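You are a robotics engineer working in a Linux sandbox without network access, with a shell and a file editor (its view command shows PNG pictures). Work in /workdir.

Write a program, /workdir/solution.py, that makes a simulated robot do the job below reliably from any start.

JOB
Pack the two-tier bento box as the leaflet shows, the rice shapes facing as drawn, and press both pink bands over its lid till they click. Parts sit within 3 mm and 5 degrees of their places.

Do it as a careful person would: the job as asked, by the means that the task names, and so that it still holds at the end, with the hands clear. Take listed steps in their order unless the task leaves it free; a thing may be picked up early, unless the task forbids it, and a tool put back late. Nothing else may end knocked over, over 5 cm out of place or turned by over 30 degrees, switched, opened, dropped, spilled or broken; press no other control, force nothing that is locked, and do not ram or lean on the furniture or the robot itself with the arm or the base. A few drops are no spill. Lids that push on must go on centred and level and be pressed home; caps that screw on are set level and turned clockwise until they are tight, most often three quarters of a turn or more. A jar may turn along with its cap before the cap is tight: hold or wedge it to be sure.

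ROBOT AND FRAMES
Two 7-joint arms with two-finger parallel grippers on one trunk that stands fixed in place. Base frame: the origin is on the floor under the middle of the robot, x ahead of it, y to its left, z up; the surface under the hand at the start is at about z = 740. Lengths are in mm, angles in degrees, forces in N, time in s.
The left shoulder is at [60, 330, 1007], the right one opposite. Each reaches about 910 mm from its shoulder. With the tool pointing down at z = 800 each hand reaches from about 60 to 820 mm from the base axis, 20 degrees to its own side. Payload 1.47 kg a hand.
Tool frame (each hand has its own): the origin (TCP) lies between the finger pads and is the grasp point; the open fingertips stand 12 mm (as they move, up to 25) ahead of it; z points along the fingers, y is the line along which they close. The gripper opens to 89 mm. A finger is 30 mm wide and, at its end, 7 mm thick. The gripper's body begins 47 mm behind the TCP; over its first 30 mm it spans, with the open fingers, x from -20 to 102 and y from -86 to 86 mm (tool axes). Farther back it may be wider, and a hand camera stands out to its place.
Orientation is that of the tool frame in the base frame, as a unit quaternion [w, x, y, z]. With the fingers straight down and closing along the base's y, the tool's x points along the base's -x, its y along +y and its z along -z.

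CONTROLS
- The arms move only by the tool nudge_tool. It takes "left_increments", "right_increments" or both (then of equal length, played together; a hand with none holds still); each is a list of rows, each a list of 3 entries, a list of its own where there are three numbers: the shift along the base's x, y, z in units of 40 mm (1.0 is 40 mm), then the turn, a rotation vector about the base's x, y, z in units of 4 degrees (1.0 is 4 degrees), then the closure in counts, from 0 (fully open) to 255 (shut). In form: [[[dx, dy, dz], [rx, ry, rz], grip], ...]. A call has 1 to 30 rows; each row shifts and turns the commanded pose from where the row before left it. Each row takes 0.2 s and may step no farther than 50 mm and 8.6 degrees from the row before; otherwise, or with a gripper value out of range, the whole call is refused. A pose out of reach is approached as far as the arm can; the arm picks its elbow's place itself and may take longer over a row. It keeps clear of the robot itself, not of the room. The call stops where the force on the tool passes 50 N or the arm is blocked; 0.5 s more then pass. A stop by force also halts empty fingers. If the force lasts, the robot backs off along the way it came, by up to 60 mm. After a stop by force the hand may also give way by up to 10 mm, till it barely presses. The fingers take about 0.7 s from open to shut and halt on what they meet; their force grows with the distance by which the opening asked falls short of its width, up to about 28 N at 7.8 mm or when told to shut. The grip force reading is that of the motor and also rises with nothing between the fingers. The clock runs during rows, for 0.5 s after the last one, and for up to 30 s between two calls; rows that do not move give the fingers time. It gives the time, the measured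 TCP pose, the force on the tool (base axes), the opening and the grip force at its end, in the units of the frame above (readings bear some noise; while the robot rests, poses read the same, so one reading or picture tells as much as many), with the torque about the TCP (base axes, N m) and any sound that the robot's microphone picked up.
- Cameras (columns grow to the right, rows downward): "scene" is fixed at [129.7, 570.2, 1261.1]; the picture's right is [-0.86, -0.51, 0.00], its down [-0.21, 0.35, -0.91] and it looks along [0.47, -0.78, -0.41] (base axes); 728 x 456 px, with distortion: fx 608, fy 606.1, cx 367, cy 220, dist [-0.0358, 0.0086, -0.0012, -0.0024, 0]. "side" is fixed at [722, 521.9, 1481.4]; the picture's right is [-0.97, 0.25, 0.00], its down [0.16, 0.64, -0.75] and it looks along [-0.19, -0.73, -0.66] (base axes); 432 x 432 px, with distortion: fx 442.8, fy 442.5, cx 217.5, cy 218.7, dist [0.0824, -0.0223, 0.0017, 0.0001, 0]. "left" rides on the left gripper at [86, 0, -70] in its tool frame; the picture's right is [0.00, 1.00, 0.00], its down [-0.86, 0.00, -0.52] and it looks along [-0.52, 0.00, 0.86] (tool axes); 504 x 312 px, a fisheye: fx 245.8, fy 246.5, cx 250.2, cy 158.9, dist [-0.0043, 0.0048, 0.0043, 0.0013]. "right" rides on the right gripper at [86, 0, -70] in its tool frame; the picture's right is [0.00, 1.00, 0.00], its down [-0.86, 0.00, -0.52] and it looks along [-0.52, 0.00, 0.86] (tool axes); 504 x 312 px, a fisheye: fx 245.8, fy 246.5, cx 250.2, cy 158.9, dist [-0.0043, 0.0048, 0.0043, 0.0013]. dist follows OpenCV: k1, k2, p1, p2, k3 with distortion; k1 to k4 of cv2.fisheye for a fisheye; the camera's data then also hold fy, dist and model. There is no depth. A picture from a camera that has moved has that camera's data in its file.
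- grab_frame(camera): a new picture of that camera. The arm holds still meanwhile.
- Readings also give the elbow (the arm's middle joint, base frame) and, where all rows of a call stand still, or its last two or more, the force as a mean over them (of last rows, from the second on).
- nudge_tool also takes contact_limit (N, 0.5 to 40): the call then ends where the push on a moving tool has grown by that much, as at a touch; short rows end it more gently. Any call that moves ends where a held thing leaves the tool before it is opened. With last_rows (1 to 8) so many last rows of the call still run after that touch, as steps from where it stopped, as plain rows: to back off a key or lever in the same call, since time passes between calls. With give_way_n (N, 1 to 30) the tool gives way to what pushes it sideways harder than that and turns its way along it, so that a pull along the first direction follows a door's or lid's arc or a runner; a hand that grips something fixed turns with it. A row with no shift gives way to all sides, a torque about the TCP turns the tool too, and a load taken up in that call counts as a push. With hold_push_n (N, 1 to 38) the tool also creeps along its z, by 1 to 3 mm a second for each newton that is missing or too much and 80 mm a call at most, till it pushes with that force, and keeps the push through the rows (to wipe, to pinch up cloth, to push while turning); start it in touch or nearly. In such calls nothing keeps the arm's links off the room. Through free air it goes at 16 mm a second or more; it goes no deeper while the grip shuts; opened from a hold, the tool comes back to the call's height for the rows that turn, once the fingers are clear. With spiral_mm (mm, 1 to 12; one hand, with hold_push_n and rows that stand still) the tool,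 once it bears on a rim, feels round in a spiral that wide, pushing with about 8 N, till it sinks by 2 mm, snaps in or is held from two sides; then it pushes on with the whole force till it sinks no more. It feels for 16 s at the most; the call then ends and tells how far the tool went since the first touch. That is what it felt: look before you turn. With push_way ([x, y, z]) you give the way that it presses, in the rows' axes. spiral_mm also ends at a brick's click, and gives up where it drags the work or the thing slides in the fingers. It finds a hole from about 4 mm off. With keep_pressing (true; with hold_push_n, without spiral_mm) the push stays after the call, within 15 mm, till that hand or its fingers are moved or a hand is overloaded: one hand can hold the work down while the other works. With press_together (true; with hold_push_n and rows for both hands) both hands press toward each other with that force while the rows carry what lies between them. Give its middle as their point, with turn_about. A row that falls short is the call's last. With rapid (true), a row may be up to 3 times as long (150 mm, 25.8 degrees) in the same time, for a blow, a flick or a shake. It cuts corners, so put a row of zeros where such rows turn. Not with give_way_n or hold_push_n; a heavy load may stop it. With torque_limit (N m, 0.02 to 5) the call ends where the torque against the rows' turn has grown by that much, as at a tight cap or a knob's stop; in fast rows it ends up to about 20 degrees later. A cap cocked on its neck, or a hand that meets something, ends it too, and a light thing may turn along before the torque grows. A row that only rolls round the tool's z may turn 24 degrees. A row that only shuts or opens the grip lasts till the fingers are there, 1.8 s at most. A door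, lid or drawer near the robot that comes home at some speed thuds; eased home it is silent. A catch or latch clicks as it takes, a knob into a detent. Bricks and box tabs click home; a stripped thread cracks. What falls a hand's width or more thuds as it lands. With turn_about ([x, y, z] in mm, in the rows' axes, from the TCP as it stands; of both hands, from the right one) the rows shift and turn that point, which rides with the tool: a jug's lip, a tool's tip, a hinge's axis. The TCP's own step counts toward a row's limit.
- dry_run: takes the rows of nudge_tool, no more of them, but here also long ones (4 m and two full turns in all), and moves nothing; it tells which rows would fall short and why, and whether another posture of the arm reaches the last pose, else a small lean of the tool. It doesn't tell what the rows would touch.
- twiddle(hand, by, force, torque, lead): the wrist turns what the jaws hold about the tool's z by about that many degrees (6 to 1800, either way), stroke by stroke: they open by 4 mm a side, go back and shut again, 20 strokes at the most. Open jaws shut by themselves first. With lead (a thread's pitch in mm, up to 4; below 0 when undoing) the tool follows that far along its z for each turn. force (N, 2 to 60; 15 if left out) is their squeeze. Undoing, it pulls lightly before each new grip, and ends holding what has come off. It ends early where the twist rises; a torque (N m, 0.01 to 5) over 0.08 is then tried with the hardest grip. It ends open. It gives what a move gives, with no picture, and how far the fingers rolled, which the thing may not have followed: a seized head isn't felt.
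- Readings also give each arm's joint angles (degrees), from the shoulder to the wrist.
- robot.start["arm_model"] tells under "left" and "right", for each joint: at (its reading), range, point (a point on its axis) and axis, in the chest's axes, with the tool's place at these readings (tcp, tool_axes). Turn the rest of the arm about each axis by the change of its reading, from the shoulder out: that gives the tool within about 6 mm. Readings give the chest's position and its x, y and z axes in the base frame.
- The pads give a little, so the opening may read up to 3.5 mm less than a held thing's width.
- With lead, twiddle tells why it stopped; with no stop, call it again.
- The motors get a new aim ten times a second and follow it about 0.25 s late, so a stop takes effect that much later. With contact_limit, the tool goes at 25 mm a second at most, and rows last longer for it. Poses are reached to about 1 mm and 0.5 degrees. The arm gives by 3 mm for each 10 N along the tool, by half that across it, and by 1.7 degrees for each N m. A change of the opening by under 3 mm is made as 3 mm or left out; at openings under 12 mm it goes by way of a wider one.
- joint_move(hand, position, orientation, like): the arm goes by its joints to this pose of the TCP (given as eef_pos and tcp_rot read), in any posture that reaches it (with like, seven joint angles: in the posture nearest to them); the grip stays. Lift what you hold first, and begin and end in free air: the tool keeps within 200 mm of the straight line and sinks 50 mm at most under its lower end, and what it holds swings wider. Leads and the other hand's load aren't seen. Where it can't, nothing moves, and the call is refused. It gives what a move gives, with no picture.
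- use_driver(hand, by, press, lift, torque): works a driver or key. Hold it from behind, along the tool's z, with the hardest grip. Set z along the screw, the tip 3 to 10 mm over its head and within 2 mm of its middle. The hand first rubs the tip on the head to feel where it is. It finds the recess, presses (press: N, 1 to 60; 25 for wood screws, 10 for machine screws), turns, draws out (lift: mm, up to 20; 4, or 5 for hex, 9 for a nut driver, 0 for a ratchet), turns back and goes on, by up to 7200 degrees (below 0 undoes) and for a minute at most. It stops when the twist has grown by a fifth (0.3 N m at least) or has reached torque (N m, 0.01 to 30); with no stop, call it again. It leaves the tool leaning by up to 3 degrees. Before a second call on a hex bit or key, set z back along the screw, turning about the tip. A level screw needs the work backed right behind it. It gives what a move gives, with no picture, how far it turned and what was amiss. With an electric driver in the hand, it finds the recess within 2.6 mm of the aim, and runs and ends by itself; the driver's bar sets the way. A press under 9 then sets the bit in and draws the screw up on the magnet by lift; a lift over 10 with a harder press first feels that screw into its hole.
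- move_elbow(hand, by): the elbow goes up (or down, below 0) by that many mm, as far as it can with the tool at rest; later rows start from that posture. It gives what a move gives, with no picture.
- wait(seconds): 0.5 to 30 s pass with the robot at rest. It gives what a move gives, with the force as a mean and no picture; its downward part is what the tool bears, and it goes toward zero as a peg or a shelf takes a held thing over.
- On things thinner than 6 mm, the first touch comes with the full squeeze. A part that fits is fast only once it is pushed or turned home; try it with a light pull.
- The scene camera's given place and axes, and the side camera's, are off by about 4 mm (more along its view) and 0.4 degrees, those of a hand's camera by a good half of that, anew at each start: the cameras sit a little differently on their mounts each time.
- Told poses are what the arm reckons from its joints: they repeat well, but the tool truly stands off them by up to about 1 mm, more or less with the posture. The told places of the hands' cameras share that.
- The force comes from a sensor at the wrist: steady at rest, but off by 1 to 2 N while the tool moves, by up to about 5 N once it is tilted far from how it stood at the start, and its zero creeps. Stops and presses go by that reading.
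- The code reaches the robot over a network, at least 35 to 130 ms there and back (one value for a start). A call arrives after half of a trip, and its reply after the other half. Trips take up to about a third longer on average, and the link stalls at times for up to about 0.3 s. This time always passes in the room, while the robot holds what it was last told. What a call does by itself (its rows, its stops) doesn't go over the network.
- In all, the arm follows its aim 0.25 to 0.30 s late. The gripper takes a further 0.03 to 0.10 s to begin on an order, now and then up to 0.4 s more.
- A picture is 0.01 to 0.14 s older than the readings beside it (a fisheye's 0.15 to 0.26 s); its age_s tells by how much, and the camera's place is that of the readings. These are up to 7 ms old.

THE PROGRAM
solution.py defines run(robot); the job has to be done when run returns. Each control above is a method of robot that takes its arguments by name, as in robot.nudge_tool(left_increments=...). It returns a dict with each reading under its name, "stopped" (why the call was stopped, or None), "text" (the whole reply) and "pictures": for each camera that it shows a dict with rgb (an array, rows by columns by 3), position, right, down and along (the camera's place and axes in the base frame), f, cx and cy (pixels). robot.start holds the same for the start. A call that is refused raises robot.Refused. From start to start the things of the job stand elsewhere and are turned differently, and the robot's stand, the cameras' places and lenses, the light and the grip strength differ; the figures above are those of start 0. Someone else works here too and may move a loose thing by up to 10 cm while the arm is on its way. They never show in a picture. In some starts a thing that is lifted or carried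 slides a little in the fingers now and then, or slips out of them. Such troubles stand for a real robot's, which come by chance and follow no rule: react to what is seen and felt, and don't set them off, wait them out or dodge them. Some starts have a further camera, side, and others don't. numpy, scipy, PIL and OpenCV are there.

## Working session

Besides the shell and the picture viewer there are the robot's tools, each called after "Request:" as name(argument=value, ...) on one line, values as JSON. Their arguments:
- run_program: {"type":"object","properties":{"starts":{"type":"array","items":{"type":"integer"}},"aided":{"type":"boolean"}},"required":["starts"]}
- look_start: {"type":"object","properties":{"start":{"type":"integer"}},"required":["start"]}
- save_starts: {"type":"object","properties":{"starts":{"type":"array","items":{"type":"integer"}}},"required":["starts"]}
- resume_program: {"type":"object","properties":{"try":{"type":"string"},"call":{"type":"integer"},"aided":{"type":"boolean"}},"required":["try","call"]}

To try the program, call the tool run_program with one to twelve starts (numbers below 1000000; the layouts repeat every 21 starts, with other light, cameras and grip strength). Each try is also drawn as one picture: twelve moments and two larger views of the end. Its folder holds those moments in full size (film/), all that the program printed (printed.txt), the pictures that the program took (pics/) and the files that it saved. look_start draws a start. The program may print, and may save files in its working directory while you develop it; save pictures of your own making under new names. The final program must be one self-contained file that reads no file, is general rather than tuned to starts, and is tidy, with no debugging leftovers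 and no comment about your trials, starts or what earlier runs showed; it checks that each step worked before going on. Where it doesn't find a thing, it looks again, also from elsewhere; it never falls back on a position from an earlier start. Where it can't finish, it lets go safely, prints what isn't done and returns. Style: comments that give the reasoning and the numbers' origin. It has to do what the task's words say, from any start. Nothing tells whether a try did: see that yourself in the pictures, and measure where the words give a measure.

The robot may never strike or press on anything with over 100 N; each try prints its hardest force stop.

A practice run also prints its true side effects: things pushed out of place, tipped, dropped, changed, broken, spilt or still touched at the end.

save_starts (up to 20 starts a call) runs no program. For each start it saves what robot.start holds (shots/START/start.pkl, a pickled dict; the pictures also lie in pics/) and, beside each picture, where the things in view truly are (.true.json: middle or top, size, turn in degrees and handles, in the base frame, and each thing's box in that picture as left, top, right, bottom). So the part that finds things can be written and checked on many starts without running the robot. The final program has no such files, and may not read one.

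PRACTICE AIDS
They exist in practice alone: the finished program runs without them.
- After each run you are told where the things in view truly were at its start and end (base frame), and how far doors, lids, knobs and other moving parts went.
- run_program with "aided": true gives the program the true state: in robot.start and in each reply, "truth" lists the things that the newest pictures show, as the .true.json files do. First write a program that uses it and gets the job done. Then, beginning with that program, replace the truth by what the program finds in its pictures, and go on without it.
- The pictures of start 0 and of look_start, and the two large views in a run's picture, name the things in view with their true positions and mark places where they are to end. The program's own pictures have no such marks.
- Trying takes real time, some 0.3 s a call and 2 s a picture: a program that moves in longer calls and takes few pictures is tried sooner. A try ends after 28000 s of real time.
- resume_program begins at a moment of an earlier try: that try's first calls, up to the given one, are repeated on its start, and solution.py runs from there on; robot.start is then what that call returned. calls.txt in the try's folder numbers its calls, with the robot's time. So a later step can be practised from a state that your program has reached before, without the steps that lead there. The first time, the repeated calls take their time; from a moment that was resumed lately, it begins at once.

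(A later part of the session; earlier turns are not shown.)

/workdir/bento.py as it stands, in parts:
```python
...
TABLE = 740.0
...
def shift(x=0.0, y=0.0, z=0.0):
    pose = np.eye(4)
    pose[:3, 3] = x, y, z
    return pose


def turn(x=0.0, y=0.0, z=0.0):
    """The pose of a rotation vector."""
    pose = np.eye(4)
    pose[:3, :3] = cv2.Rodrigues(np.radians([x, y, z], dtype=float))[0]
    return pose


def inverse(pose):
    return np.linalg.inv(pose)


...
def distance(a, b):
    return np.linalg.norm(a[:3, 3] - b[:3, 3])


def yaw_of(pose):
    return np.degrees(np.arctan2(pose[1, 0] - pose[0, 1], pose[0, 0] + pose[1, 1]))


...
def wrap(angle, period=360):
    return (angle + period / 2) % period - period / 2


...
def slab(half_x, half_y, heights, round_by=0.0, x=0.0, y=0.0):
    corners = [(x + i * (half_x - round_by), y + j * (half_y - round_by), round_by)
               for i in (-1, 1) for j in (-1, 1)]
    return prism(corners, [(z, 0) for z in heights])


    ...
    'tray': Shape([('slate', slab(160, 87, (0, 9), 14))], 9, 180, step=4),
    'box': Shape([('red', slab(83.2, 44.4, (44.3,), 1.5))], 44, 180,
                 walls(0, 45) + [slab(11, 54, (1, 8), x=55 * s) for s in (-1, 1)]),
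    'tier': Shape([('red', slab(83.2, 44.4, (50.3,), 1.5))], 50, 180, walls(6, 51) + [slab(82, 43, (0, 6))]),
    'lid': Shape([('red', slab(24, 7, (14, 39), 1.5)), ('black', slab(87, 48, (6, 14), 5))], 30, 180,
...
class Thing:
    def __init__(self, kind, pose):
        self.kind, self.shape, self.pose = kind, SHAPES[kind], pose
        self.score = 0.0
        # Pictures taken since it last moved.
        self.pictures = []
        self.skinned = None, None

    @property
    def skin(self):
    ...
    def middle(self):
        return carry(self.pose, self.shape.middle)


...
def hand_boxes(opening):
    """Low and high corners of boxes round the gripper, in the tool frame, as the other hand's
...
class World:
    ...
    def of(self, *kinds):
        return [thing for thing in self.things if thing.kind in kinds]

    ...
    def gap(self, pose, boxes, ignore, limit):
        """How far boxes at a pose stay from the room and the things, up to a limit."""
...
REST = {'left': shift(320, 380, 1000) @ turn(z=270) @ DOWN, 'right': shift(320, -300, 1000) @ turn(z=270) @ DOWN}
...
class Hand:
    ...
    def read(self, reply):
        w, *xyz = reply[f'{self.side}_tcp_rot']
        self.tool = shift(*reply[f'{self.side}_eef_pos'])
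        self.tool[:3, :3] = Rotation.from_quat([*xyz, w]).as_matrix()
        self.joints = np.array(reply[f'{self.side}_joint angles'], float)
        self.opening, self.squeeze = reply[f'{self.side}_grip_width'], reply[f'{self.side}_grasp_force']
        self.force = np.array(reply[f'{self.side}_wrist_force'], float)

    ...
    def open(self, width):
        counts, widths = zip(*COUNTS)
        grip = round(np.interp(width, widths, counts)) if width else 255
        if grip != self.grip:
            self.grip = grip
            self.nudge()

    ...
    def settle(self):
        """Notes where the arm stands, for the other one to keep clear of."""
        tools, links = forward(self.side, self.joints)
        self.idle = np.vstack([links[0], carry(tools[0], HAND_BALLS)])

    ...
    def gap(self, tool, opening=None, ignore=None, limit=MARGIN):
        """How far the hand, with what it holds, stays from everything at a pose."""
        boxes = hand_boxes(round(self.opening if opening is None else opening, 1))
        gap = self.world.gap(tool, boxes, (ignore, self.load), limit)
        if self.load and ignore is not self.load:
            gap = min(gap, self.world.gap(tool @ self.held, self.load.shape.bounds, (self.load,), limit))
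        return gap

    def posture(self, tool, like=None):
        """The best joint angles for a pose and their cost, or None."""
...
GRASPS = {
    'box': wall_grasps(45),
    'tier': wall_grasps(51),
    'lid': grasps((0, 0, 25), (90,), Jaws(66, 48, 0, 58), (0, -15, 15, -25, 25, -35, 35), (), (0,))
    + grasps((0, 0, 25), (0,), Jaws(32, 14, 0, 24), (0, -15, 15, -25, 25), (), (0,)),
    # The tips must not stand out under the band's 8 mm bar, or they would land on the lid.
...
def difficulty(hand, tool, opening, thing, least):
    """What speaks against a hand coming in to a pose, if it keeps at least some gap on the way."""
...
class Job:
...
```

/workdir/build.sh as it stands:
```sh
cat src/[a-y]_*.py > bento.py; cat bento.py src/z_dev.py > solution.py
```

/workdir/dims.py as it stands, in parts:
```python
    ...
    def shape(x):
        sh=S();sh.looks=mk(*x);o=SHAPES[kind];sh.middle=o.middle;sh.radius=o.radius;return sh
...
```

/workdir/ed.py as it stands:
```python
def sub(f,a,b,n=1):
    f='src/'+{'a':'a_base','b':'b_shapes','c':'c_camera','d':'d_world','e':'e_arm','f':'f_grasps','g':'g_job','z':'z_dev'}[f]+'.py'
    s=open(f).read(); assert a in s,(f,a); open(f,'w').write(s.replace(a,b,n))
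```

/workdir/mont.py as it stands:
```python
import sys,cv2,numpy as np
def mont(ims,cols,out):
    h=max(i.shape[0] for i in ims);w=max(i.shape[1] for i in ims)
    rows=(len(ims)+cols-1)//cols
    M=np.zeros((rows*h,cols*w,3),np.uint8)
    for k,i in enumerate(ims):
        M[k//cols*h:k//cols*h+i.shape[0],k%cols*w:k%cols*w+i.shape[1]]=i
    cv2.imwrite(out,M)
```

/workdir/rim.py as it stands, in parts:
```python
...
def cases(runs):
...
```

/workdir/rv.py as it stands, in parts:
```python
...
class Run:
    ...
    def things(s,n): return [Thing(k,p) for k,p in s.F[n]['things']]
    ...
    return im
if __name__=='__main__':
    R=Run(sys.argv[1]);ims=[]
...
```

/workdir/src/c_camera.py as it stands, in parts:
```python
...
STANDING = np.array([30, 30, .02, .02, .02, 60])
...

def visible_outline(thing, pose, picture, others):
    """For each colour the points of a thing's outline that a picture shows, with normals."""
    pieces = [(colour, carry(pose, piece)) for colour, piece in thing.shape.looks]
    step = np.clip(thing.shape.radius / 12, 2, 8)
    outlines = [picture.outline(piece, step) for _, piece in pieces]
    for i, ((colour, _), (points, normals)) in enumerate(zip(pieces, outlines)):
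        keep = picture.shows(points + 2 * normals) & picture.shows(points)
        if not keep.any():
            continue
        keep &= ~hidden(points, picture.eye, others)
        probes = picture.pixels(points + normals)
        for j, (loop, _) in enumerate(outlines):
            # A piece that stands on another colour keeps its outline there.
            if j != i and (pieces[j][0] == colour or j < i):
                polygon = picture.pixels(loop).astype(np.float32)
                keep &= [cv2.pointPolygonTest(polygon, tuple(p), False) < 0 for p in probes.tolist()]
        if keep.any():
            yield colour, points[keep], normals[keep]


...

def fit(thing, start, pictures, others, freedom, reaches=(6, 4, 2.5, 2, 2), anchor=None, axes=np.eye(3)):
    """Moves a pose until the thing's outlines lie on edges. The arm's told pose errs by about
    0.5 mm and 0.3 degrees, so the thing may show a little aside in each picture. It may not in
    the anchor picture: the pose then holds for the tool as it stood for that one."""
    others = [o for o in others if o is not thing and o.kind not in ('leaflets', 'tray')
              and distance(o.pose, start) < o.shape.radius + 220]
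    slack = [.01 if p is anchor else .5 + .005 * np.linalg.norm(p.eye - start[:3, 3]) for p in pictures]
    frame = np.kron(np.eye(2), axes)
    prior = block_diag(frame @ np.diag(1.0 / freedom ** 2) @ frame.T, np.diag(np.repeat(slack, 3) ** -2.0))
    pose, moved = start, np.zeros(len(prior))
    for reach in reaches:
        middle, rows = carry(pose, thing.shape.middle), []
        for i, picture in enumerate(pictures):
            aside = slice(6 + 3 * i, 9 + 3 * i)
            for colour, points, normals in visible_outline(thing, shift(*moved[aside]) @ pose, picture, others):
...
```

```bash
cd /workdir && cat runs/027_start0/log.txt | cut -c1-190 | head -120
```

```text
54s c43 p12 survey wall -583.0 leaf [ 862. -439.] tray:0.48 box:0.61 tier:0.64 lid:0.40 band:0.65 band:0.63 divider:0.46 divider:0.53 divider:0.49 divider:0.42 roll:0.88 roll:0.86 pot:0.75 h
84s c50 p14  locate box 670.3,-226.3,740.0 y90.4 t0.0 m0.60 | true [670.0, -225.0, 763.0] y-90.0 t0 err [ 0.3 -1.3 -0.5] dy0.4
84s c50 p14  ASIDE box
84s c50 p14  take right 624.3,-226.6,794.6 y90.4 t0.0 (22, 4, 0, 14)
91s c56 p15   hover 669.6,-225.9,741.5 y90.2 t0.0 m0.54 e0.66 n48 | true [670.0, -225.0, 763.0] y-90.0 t0 err [-0.4 -0.9  1. ] dy0.2
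92s c57 p15   grip 4.1 26.6 [-0.3  0.4  0.1]
99s c63 p16   load  m0.46 e0.66 n28 d [0.1 0.2 1.6] 0.8 4.1 25.6 | true [340.0, -32.0, 791.0] y-91.0 t0 err [-0.2 -1.1  2.3] dy1.2
101s c64 p16   release 340.3,-31.9,741.9 y90.2 t0.4 [-0.6  0.5  1.6]
108s c70 p17   stack  342.5,-32.7,740.0 y-90.0 t0.0 m0.48 e0.70 n57 | true [340.0, -32.0, 763.0] y-91.0 t0 err [ 2.5 -0.7 -0.5] dy1.0
108s c70 p17 == divider (-28.3, 0, 4)
115s c76 p19  locate divider 503.5,-0.5,748.0 y98.4 t0.0 m0.65 | true [504.0, 0.0, 764.0] y-82.0 t0 err [-0.5 -0.5  0.5] dy0.4
115s c76 p19  take right 503.5,-0.5,794.6 y-171.6 t0.0 (20, 4, 0, 12)
122s c82 p20   hover 503.5,-0.2,747.0 y98.3 t0.0 m0.62 e0.82 n48 | true [504.0, 0.0, 764.0] y-82.0 t0 err [-0.5 -0.2 -0.5] dy0.3
123s c83 p20   grip 4.1 26.1 [0.  0.  0.2]
128s c88 p21   load  m0.48 e0.86 n17 d [-1.3  0.   0.4] 0.9 4.1 26.2 | true [342.0, -4.0, 821.0] y-91.0 t0 err [ 0.2 -0.5 -1.4] dy0.9
128s c88 p21   stack  340.8,-31.5,740.0 y-90.1 t0.0 m0.36 e0.51 n50 | true [340.0, -32.0, 763.0] y-91.0 t0 err [ 0.8  0.5 -0.5] dy0.9
134s c91 p21   release 341.1,-2.5,742.8 y89.9 t0.1 [-0.3  0.   1.7]
141s c97 p22   stack  342.5,-32.5,740.0 y-90.6 t0.0 m0.35 e0.62 n36 | true [340.0, -31.0, 763.0] y-91.0 t0 err [ 2.5 -1.5 -0.5] dy0.4
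141s c97 p22   RESULT divider -1.2,0.2,0.0 y-179.6 t0.0 m0.73 e0.91 n48 true [-0.7  1.7] y0.0 t0 z744.0
141s c97 p22 == divider (28.3, 0, 4)
151s c105 p24  locate divider 510.9,-40.6,748.0 y98.2 t0.0 m0.47 | true [509.0, -39.0, 764.0] y-82.0 t0 err [ 1.9 -1.6  0.5] dy0.2
151s c105 p24  take right 510.9,-40.6,794.6 y-171.8 t0.0 (20, 4, 0, 12)
159s c111 p25   hover 508.5,-39.8,745.5 y98.2 t0.0 m0.57 e0.78 n30 | true [509.0, -39.0, 764.0] y-82.0 t0 err [-0.5 -0.8 -2. ] dy0.2
160s c112 p25   grip 4.1 25.7 [-0.1  0.4 -0.1]
165s c117 p26   load  m0.51 e0.90 n16 d [-1.2 -0.  -0.3] -0.6 4.1 26.0 | true [343.0, -60.0, 822.0] y-91.0 t0 err [-0.6 -0.6 -2.8] dy0.4
165s c117 p26   stack  341.1,-32.7,740.0 y-89.9 t0.0 m0.47 e0.60 n49 | true [340.0, -31.0, 763.0] y-91.0 t0 err [ 1.1 -1.7 -0.5] dy1.1
171s c120 p26   release 340.8,-60.7,741.3 y90.1 t0.0 [ 0.1  0.  -0.4]
178s c126 p27   stack  342.8,-32.8,740.0 y-90.6 t0.0 m0.41 e0.60 n47 | true [341.0, -32.0, 763.0] y-91.0 t0 err [ 1.8 -0.8 -0.5] dy0.4
178s c126 p27   RESULT divider -0.2,0.9,0.0 y-179.3 t0.0 m0.75 e0.93 n47 true [0.7 1.3] y0.0 t0 z744.0
178s c126 p27 == heart (-57, 0, 4)
189s c135 p29  locate heart 379.3,-506.8,740.0 y-75.0 t0.0 m0.54 | true [379.0, -505.0, 753.0] y-75.0 t0 err [ 0.3 -1.8  0.1] dy-0.0
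189s c135 p29  ASIDE heart
189s c135 p29  take right 377.7,-500.9,773.0 y-75.0 t15.0 (54, 40.7, 38.5, 47)
191s c136 p29  SETBACK the right arm has no free way m0.23 e0.29 n142
200s c143 p29 == heart (-57, 0, 4)
215s c153 p31  locate heart 379.6,-506.2,740.0 y-74.5 t0.0 m0.55 | true [379.0, -505.0, 753.0] y-75.0 t0 err [ 0.6 -1.2  0.1] dy0.5
215s c153 p31  ASIDE heart
215s c153 p31  take right 387.4,-504.2,773.1 y-125.1 t15.0 (54, 39.9, 37.7, 47)
222s c158 p32   hover 378.8,-505.3,740.5 y-74.9 t0.0 m0.50 e0.59 n77 | true [379.0, -505.0, 753.0] y-75.0 t0 err [-0.2 -0.3  0.6] dy0.1
224s c159 p32   grip 39.1 4.5 [-0.5 -0.1 -1.4]
233s c166 p33   load  m0.34 e0.49 n42 d [-1.   0.   1.1] 0.2 39.1 4.7 | true [360.0, -232.0, 784.0] y-91.0 t0 err [ 0.2 -0.7  0.5] dy0.9
236s c167 p33   release 360.0,-232.9,740.7 y-90.1 t0.1 [-0.5 -0.3 -1.6]
248s c177 p35  locate heart 359.4,-233.4,740.0 y-90.2 t0.0 m0.57 | true [359.0, -233.0, 753.0] y-91.0 t0 err [ 0.4 -0.4  0.1] dy0.8
248s c177 p35  take right 359.4,-233.4,773.9 y89.8 t0.0 (54, 40.7, 38.5, 47)
260s c184 p36   hover 359.5,-233.5,739.7 y-90.0 t0.0 m0.36 e0.51 n81 | true [359.0, -233.0, 753.0] y-91.0 t0 err [ 0.5 -0.5 -0.2] dy1.0
261s c185 p36   grip 38.9 9.4 [-0.5 -0.1 -0.4]
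262s c186 p36    .. nudge_tool stopped in row 3 (right hand): the held thing left the tool; the commanded pose is now the measured one  [([358.9, -233.6, 783.1], [-0.4, 0.2, -1.3])]
262s c186 p36  SETBACK the right hand did not get there (stopped in row 3 (right ha m0.36 e0.51 n81
266s c190 p37   load SLID m0.18 e0.30 n48 d [-2.   0.   8.5] 2.0 39.1 2.8 | true [360.0, -231.0, 773.0] y-91.0 t0 err [-0.6 -0.7  0.7] dy0.9
266s c190 p37 == heart (-57, 0, 4)
270s c194 p38   load SLID m0.44 e0.59 n49 d [-1.4  0.   2.4] -4.4 39.1 2.6 | true [394.0, 25.0, 846.0] y-92.0 t2 err [-0.2  0.4 -2.2] dy1.2
270s c194 p38   stack  342.8,-34.7,740.0 y-89.3 t0.0 m0.42 e0.69 n34 | true [341.0, -32.0, 763.0] y-91.0 t0 err [ 1.8 -2.7 -0.5] dy1.7
276s c197 p38   release 341.9,22.1,745.0 y-89.4 t0.3 [-0.4 -0.2 -1.3]
292s c206 p39   stack  342.4,-31.0,740.0 y-90.4 t0.0 m0.42 e0.65 n50 | true [341.0, -32.0, 762.0] y-91.0 t0 err [1.4 1.  0.5] dy0.6
292s c206 p39   RESULT heart 4.0,-1.2,-0.0 y0.4 t0.0 m0.46 e0.65 n67 true [3.  0.6] y1.0 t0 z744.0
292s c206 p39 == triangle (0, 0, 4)
305s c215 p41  locate triangle 523.0,-316.3,740.0 y169.9 t0.0 m0.47 | true [527.0, -314.0, 753.0] y-70.0 t0 err [-4.  -2.3  0.2] dy-0.1
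305s c215 p41  take right 526.8,-314.9,773.8 y109.9 t0.0 (55, 41.6, 39.4, 48)
313s c221 p42   hover 522.9,-316.4,739.2 y170.0 t0.0 m0.09 e0.34 n72 | true [527.0, -314.0, 753.0] y-70.0 t0 err [-4.1 -2.4 -0.6] dy0.0
314s c222 p42   grip 40.1 4.2 [-0.6 -0.2 -0.2]
321s c228 p43   load SLID m0.38 e0.61 n41 d [-2.  -0.1  1.1] -1.1 40.1 4.9 | true [396.0, -30.0, 818.0] y-91.0 t0 err [-3.8  1.  -2.4] dy0.6
321s c228 p43   stack  340.3,-33.8,740.0 y-89.1 t0.0 m0.43 e0.57 n39 | true [341.0, -32.0, 762.0] y-91.0 t0 err [-0.7 -1.8  0.5] dy1.9
327s c231 p43   release 340.3,-33.9,745.3 y150.9 t0.2 [-0.6  0.3 -1.2]
333s c237 p44   stack  341.8,-33.6,740.0 y-90.6 t0.0 m0.45 e0.66 n41 | true [341.0, -32.0, 762.0] y-91.0 t0 err [ 0.8 -1.6  0.5] dy0.4
333s c237 p44   RESULT triangle 1.5,-0.3,-0.0 y-119.0 t0.0 m0.31 e0.53 n65 true [ 3.  -0.1] y1.0 t0 z744.0
333s c237 p44 == heart (57, 0, 4)
341s c244 p46  locate heart 647.6,-405.9,749.0 y13.3 t0.0 m0.54 | true [647.0, -405.0, 762.0] y13.0 t0 err [ 0.6 -0.9  0.1] dy0.3
341s c244 p46  take right 647.6,-405.9,782.9 y-166.7 t0.0 (54, 40.7, 38.5, 47)
349s c249 p47  SETBACK the heart has moved m0.00 e0.00 n82
351s c250 p47 == heart (57, 0, 4)
376s c269 p52  locate heart 554.9,-411.6,749.0 y24.7 t0.0 m0.57 | true [555.0, -411.0, 762.0] y24.0 t0 err [-0.1 -0.6  0.1] dy0.7
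376s c269 p52  take right 554.9,-411.6,782.9 y-155.3 t0.0 (54, 40.7, 38.5, 47)
383s c274 p53   hover 554.9,-411.3,748.7 y24.7 t0.0 m0.61 e0.73 n82 | true [555.0, -411.0, 762.0] y24.0 t0 err [-0.1 -0.3 -0.2] dy0.7
384s c275 p53   grip 40.1 2.7 [-0.7  0.3 -0.5]
394s c282 p54   load  m0.37 e0.57 n44 d [-0.   0.1  0.9] -1.4 40.1 2.7 | true [392.0, -91.0, 817.0] y-91.0 t1 err [-0.6 -0.  -0.9] dy0.5
394s c282 p54   stack  340.0,-33.8,740.0 y-92.2 t0.0 m0.28 e0.41 n33 | true [341.0, -32.0, 762.0] y-91.0 t0 err [-1.  -1.8  0.5] dy-1.2
399s c285 p54   release 337.6,-91.0,745.4 y-92.1 t0.2 [-0.6  0.1 -1.1]
411s c294 p55   stack  340.9,-33.0,740.0 y-90.3 t0.0 m0.46 e0.72 n29 | true [341.0, -32.0, 762.0] y-91.0 t0 err [-0.1 -1.   0.5] dy0.7
411s c294 p55   RESULT heart 1.5,-3.6,0.0 y-0.5 t0.0 m0.35 e0.63 n72 true [ 2.  -2.7] y-1.0 t0 z744.0
411s c294 p55 == tier (0, 0, 39)
422s c303 p57  locate tier 762.3,22.4,740.0 y99.9 t0.0 m0.65 | true [762.0, 23.0, 766.0] y99.0 t0 err [ 0.3 -0.6 -0.5] dy0.9
422s c303 p57  take left 715.9,20.8,799.8 y99.9 t15.0 (22, 4, 0, 14)
441s c313 p58   hover 762.7,21.6,740.0 y99.8 t0.0 m0.50 e0.60 n50 | true [762.0, 23.0, 766.0] y99.0 t0 err [ 0.7 -1.4 -0.5] dy0.8
443s c314 p58   grip 4.1 26.2 [0.4 0.2 0. ]
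451s c321 p59   load  m0.52 e0.82 n26 d [-0.1  0.2 -0.3] -0.0 4.1 26.1 | true [391.0, -32.0, 828.0] y90.0 t0 err [-0.4 -1.   0.5] dy-0.2
451s c321 p59   stack  340.8,-33.2,740.0 y-90.6 t0.0 m0.49 e0.76 n26 | true [341.0, -32.0, 762.0] y-91.0 t0 err [-0.2 -1.2  0.5] dy0.4
455s c324 p59    .. nudge_tool stopped in row 4 (left hand): touch  [([295.2, -27.0, 838.1], [0.4, 0.3, -0.5])]
455s c324 p59   release 341.1,-33.6,779.0 y89.3 t0.0 [ 0.4  0.3 -0.5]
462s c330 p60   stack  341.4,-33.9,779.0 y89.4 t0.0 m0.50 e0.71 n52 | true [341.0, -32.0, 805.0] y89.0 t0 err [ 0.4 -1.9 -0.5] dy0.4
462s c330 p60 == divider (-28.3, 0, 10)
471s c337 p62  locate divider 514.1,-81.0,748.0 y97.6 t0.0 m0.49 | true [515.0, -79.0, 764.0] y-82.0 t0 err [-0.9 -2.   0.5] dy-0.4
471s c337 p62  take left 514.1,-81.0,794.6 y-172.4 t0.0 (20, 4, 0, 12)
478s c343 p63   hover 514.1,-79.3,746.1 y97.6 t0.0 m0.62 e0.82 n30 | true [515.0, -79.0, 764.0] y-82.0 t0 err [-0.9 -0.3 -1.4] dy-0.4
480s c344 p63   grip 4.1 25.9 [ 0.5 -0.4 -0.1]
486s c350 p64   load  m0.44 e0.85 n15 d [-1.2 -0.1 -0.4] 0.1 4.1 25.7 | true [341.0, -62.0, 867.0] y-90.0 t0 err [-0.1 -0.3 -2.3] dy-0.3
486s c350 p64   stack  341.8,-33.2,779.0 y89.8 t0.0 m0.51 e0.66 n48 | true [341.0, -32.0, 805.0] y89.0 t0 err [ 0.8 -1.2 -0.5] dy0.8
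491s c353 p64   release 342.2,-61.6,787.1 y89.7 t0.3 [ 0.9 -0.5  0.2]
498s c359 p65   stack  342.9,-33.3,779.0 y89.7 t0.0 m0.44 e0.61 n54 | true [342.0, -33.0, 805.0] y90.0 t0 err [ 0.9 -0.3 -0.5] dy-0.3
498s c359 p65   RESULT divider 0.0,-0.2,-0.0 y-0.1 t0.0 m0.76 e0.93 n48 true [-0.7 -1.2] y-180.0 t0 z789.0
498s c359 p65 == divider (28.3, 0, 10)
511s c367 p67  locate divider 519.7,-118.8,748.0 y98.0 t0.0 m0.68 | true [520.0, -119.0, 764.0] y-82.0 t0 err [-0.3  0.2  0.5] dy-0.0
511s c367 p67  ASIDE divider
511s c367 p67  SETBACK no hand can take the divider m0.68 e0.77 n76
512s c368 p67 == divider (28.3, 0, 10)
519s c375 p69  locate divider 519.8,-119.3,748.0 y98.1 t0.0 m0.67 | true [520.0, -119.0, 764.0] y-82.0 t0 err [-0.2 -0.3  0.5] dy0.1
519s c375 p69  ASIDE divider
519s c375 p69  SETBACK no hand can take the divider m0.67 e0.76 n76
521s c376 p69 == divider (28.3, 0, 10)
528s c383 p71  locate divider 519.7,-119.3,748.0 y98.0 t0.0 m0.68 | true [520.0, -119.0, 764.0] y-82.0 t0 err [-0.3 -0.3  0.5] dy-0.0
528s c383 p71  ASIDE divider
528s c383 p71  SETBACK no hand can take the divider m0.68 e0.78 n77
529s c384 p71 == divider (28.3, 0, 10)
539s c392 p73  locate divider 519.7,-119.2,748.0 y97.8 t0.0 m0.69 | true [520.0, -119.0, 764.0] y-82.0 t0 err [-0.3 -0.2  0.5] dy-0.2
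539s c392 p73  ASIDE divider
539s c392 p73  SETBACK no hand can take the divider m0.69 e0.79 n77
539s c392 p73 cent call last):
  File "solution.py", line 1581, in run
    try: _run(_R(robot))
         ~~~~^^^^^^^^^^^
  File "solution.py", line 1510, in run
```

View /workdir/start0/pics/000_side.png

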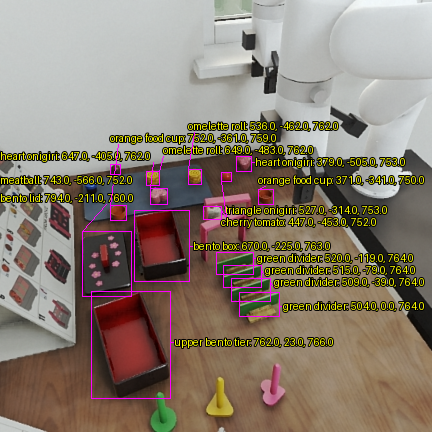

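```bash
cd /workdir
python - <<'E'
from ed import sub
sub('b',"slab(83.2, 44.4, (44.3,), 1.5)","slab(83.2, 45, (44,), 3)")
sub('b',"slab(83.2, 44.4, (50.3,), 1.5)","slab(83.2, 45, (50,), 3)")
sub('c','''def fit(thing, start, pictures, others, freedom, reaches=(6, 4, 2.5, 2, 2), anchor=None, axes=np.eye(3)):''',
'''def fit(thing, start, pictures, others, freedom, reaches=(6, 4, 2.5, 2, 2), anchor=None, axes=np.eye(3)):''')
sub('c','''    others = [o for o in others if o is not thing and o.kind not in ('leaflets', 'tray')
              and distance(o.pose, start) < o.shape.radius + 220]
''','''    others = [o for o in others if o.kind not in ('leaflets', 'tray') and distance(o.pose, start) < o.shape.radius + 220]
''')
sub('c','''def visible_outline(thing, pose, picture, others):
    """For each colour the points of a thing's outline that a picture shows, with normals."""
''','''def visible_outline(thing, pose, picture, others):
    """For each colour the points of a thing's outline that a picture shows, with normals."""
    for rider in thing.riders:
        yield from visible_outline(rider, pose @ inverse(thing.pose) @ rider.pose, picture, others)
    others = [other for other in others if other is not thing]
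''')
sub('b','''        self.pictures = []
''','''        self.pictures = []
        # Parts that sit in it without play, and so help to measure it.
        self.riders = []
''')
E
sh build.sh
cat > rim2.py <<'E'
from rim import *
C=cases(['025','026_0','026_12','027_0','027_12']);print(len(C))
for ride in (0,1):
    E=[]
    for name,n,p,T,b,st,loaded in C:
        b.riders=[]
        for d in T:
            l=inverse(b.pose)@d.pose;z=4 if b.kind=='box' else 10
            if d.kind=='divider' and abs(abs(l[0,3])-28.3)<4 and abs(l[1,3])<4 and abs(l[2,3]-z)<3:
                d.pose=b.pose@shift(28.3*np.sign(l[0,3]),0,z)
                if ride: b.riders.append(d)
        st=st@turn(z=180*round(wrap(yaw_of(b.pose)-yaw_of(st))/180))
        r=fit(b,st,[p],T,STANDING,(8,5,3,2,2),p);E.append([*(r.pose-st)[:2,3],wrap(yaw_of(r.pose)-yaw_of(st)),r.merit,loaded,len(b.riders)])
    E=np.array(E);N=np.array([c[0] for c in C])
    for k in set(N): E[N==k,:3]-=np.median(E[N==k,:3],0)
    np.set_printoptions(precision=2)
    print(ride,'rms free',np.sqrt((E[E[:,4]==0,:3]**2).mean(0)),'loaded',np.sqrt((E[E[:,4]==1,:3]**2).mean(0)),'max',np.abs(E[:,:3]).max(0).round(1),'merit',E[:,3].min().round(2),E[:,3].mean().round(2))
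    for c,e in zip(C,E):
        if np.abs(e[:2]).max()>1.4: print('  ',c[0],c[1],e)
E
OMP_NUM_THREADS=1 python rim2.py
```

```text
55
0 rms free [0.53 0.69 0.28] loaded [0.56 0.95 0.31] max [1.5 2.1 0.9] merit 0.22 0.47
   026_0r 26 [-1.52 -0.52 -0.01  0.45  1.    0.  ]
   027_0l 39 [0.6  2.1  0.08 0.47 0.   0.  ]
   027_12r 44 [-0.68  1.54 -0.25  0.39  1.    0.  ]
   027_12l 54 [ 0.25  2.   -0.64  0.43  1.    0.  ]
1 rms free [0.55 0.62 0.31] loaded [0.55 0.66 0.36] max [1.4 1.7 0.9] merit 0.26 0.46
   026_0r 26 [-1.43 -0.02 -0.12  0.3   1.    1.  ]
   027_0l 39 [0.57 1.7  0.   0.38 0.   2.  ]
   027_12r 49 [ 1.19 -1.47 -0.91  0.41  1.    2.  ]
```

```bash
cd /workdir && cat >> rv.py <<'E'
class Fake:
    class Refused(Exception): pass
    def __init__(s,st): s.start=pickle.load(open(f'shots/{st}/start.pkl','rb'))
def job_at(R,n):
    j=Job(Fake(0));F=R.F[n];W=j.world;W.things=R.things(n);W.wall=F['wall'];W.left=F['left'];W.floor=TABLE
    for h in j.hands:
        if h.side==F['side']: h.joints=F['joints'];h.tool=h.aim=F['tool'];h.opening=F['opening'];j.hand=h
        h.mount=R.last[h.side]['mount']
    o=j.hand.other;o.joints=o.posture(REST[o.side])[0];o.tool=o.aim=REST[o.side];o.settle()
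    return j
E
python - <<'E'
s=open('rv.py').read()
i=s.index("if __name__=='__main__':");k=s.index("class Fake:")
open('rv.py','w').write(s[:i]+s[k:]+s[i:k])
E
cat > t.py <<'E'
from rv import *
R=Run('027_0');j=job_at(R,67);W=j.world
for t in W.things: print(t.kind,t.pose[:3,3],round(yaw_of(t.pose)))
d=min(W.of('divider'),key=lambda t:np.linalg.norm(t.middle[:2]-(520,-119)))
print(W.left)
for g in GRASPS['divider']:
  for h in j.hands:
    for s in d.shape.symmetries:
        tool=d.pose@s@g.pose
        gs={o.kind:round(W.gap(tool,hand_boxes(20),[x for x in W.things if x is not o],8),1) for o in W.things if o is not d}
        if g.cost<1.1: print(h.side,round(g.cost,2),round(difficulty(h,tool,20,d,1.5),2),{k:v for k,v in gs.items() if v<8},h.posture(tool) is not None)
E
OMP_NUM_THREADS=1 python t.py
```

```text
leaflets [ 862. -439.  740.] 0
tray [ 675.2 -450.4  740. ] 0
box [342.9 -33.3 740. ] -90
tier [342.9 -33.3 779. ] 90
lid [ 794.  -210.9  740. ] 91
band [ 500.9 -251.3  740. ] 87
band [ 528. -187.  740.] 108
divider [343.2  -3.8 744. ] 90
divider [ 519.2 -120.2  748. ] 98
divider [342.9 -61.6 789. ] 90
divider [343.6 -61.4 744. ] 90
roll [ 649.7 -483.5  749. ] 0
roll [ 536.4 -463.6  749. ] 0
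pot [ 814.2 -479.4  749. ] 0
heart [341.9  19.7 744. ] -90
triangle [342.5 -34.8 744. ] 151
fish cake [ 901.5 -482.4  740. ] 0
cup [ 371.3 -343.7  740. ] 0
cup [ 752.4 -360.1  749. ] 0
tomato [ 447.2 -455.3  740. ] 0
meatball [ 745.3 -565.6  740. ] 0
rack [509.8 -61.2 740. ] 98
heart [339.  -91.8 744. ] -91
128.32276243031492
left 0.0 inf {'band': np.float64(-6.3)} True
left 0.0 inf {'band': np.float64(-6.3)} True
right 0.0 inf {'band': np.float64(-6.3)} False
right 0.0 inf {'band': np.float64(-6.3)} True
left 1.0 inf {'band': np.float64(-5.2)} True
left 1.0 inf {'band': np.float64(-7.2)} True
right 1.0 inf {'band': np.float64(-5.2)} False
right 1.0 inf {'band': np.float64(-7.2)} True
left 1.0 inf {'band': np.float64(-7.2)} True
left 1.0 inf {'band': np.float64(-5.2)} True
right 1.0 inf {'band': np.float64(-7.2)} False
right 1.0 inf {'band': np.float64(-5.2)} True
left 1.0 inf {'band': np.float64(-7.9), 'rack': np.float64(1.9)} False
left 1.0 inf {'box': np.float64(6.5), 'tier': np.float64(2.4), 'band': np.float64(-0.9), 'rack': np.float64(2.0)} True
right 1.0 inf {'band': np.float64(-7.9), 'rack': np.float64(1.9)} True
right 1.0 inf {'box': np.float64(6.5), 'tier': np.float64(2.4), 'band': np.float64(-0.9), 'rack': np.float64(2.0)} True
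left 0.25 inf {'band': np.float64(-3.6), 'rack': np.float64(5.6)} True
left 0.25 inf {'band': np.float64(-7.9), 'rack': np.float64(5.6)} True
right 0.25 inf {'band': np.float64(-3.6), 'rack': np.float64(5.6)} True
right 0.25 inf {'band': np.float64(-7.9), 'rack': np.float64(5.6)} True
left 0.25 inf {'band': np.float64(-7.9), 'rack': np.float64(5.6)} True
left 0.25 inf {'tier': np.float64(2.4), 'band': np.float64(-3.6), 'rack': np.float64(5.6)} True
right 0.25 inf {'band': np.float64(-7.9), 'rack': np.float64(5.6)} False
right 0.25 inf {'tier': np.float64(2.4), 'band': np.float64(-3.6), 'rack': np.float64(5.6)} True
left 1.0 inf {'band': np.float64(-0.9), 'rack': np.float64(2.0)} True
left 1.0 inf {'band': np.float64(-7.9), 'rack': np.float64(1.9)} False
right 1.0 inf {'band': np.float64(-0.9), 'rack': np.float64(2.0)} True
right 1.0 inf {'band': np.float64(-7.9), 'rack': np.float64(1.9)} True
```

```bash
cd /workdir && grep -n -A14 "== cup" runs/027_start12/log.txt | cut -c1-200 | head -42; cat > t.py <<'E'
from rv import *
R=Run('027_12');n=max(R.F);j=job_at(R,n);W=j.world
d=min(W.of('cup'),key=lambda t:np.linalg.norm(t.middle[:2]-(652,-454)))
for t in W.things:
    if np.linalg.norm(t.middle-d.middle)<200: print(t.kind,t.pose[:3,3],round(yaw_of(t.pose)),t.pose[:3,2]*100)
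print(W.wall,W.left)
import os;os.system(f'python rv.py 027_12 1 2 {n-1} {n}')
E
OMP_NUM_THREADS=1 python t.py
```

```text
106:489s c373 p65 == cup (-57, 21.5, 10)
107-499s c381 p67  locate cup 641.3,-74.4,740.0 y-0.0 t0.0 m0.58 | true [641.0, -74.0, 750.0] y65.0 t0 err [ 0.3 -0.4 -0. ]
108-499s c381 p67  take left 640.1,-69.9,782.8 y105.0 t40.0 (14, 21.5, 24, 14)
109-507s c388 p68   hover 641.8,-74.9,738.4 y-0.0 t0.0 m0.44 e0.85 n15 | true [641.0, -74.0, 750.0] y65.0 t0 err [ 0.8 -0.9 -1.6]
110-508s c389 p68   grip 24.0 0.1 [-0.9  0.2  1. ]
111-517s c396 p69   load  m0.30 e0.67 n23 d [-0.4  0.   1.1] 1.0 23.6 0.1 | true [324.0, -18.0, 860.0] y51.0 t0 err [ 0.7 -0.1 -2.2]
112-517s c396 p69   stack  344.9,-32.2,779.0 y89.5 t0.0 m0.34 e0.62 n34 | true [344.0, -31.0, 805.0] y90.0 t0 err [ 0.9 -1.2 -0.5] dy-0.5
113-523s c399 p69   release 323.0,-89.3,790.3 y-15.4 t0.3 [-0.4  0.1  0.2]
114-531s c406 p70   stack  342.6,-32.5,779.0 y88.8 t0.0 m0.48 e0.73 n38 | true [343.0, -31.0, 804.0] y89.0 t0 err [-0.4 -1.5  0.5] dy-0.2
115-531s c406 p70   RESULT cup -0.5,-2.9,-0.0 y-105.0 t0.0 m0.42 e0.47 n62 true [-1.4 -2.7] y-38.0 t0 z789.0
116:531s c406 p70 == cup (-57, -21.5, 10)
117-548s c418 p72  locate cup 651.6,-449.7,745.7 y-0.0 t20.8 m0.66 | true [652.0, -454.0, 755.0] y-92.0 t20 err [-0.4  0.7  0. ]
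118-548s c418 p72  ASIDE cup
119-548s c418 p72  SETBACK no hand can take the cup m0.29 e0.38 n120
120:550s c419 p72 == cup (-57, -21.5, 10)
121-562s c429 p74  locate cup 651.8,-449.9,745.5 y0.0 t20.8 m0.67 | true [652.0, -454.0, 755.0] y-92.0 t20 err [-0.2  0.6 -0.2]
122-562s c429 p74  ASIDE cup
123-562s c429 p74  SETBACK no hand can take the cup m0.30 e0.39 n120
124:563s c430 p74 == cup (-57, -21.5, 10)
125-575s c440 p76  locate cup 651.5,-449.7,745.7 y0.0 t20.9 m0.68 | true [652.0, -454.0, 755.0] y-92.0 t20 err [-0.5  0.8  0.1]
126-575s c440 p76  ASIDE cup
127-575s c440 p76  SETBACK no hand can take the cup m0.29 e0.39 n120
128:577s c441 p76 == cup (-57, -21.5, 10)
129-589s c451 p78  locate cup 651.6,-449.9,745.6 y0.0 t20.8 m0.67 | true [652.0, -454.0, 755.0] y-92.0 t20 err [-0.3  0.6 -0.1]
130-589s c451 p78  ASIDE cup
131-589s c451 p78  SETBACK no hand can take the cup m0.30 e0.39 n120
132-589s c451 p78 t recent call last):
133-  File "solution.py", line 1581, in run
134-    try: _run(_R(robot))
135-         ~~~~^^^^^^^^^^^
136-  File "solution.py", line 1510, in run
137-    job.persist(job.pack, step)
138-    ~~~~~~~~~~~^^^^^^^^^^^^^^^^
139-  File "solution.py", line 1401, in persist
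140-    raise reason
141-  File "solution.py", line 1398, in persist
142-    return action(*arguments)
tray [ 679.  -350.8  740. ] 2 [  0.   0. 100.]
roll [ 509.3 -436.6  747.2] 0 [-35.2 -21.6  91.1]
pot [ 831.9 -411.8  749. ] 0 [  0.   0. 100.]
fish cake [ 704. -309.  749.] 0 [  0.  -0. 100.]
cup [ 651.5 -449.7  745.7] 0 [  0.6 -35.6  93.4]
tomato [ 743.7 -414.6  749. ] 0 [ -0.   0. 100.]
-481.0 232.69174193773702
```

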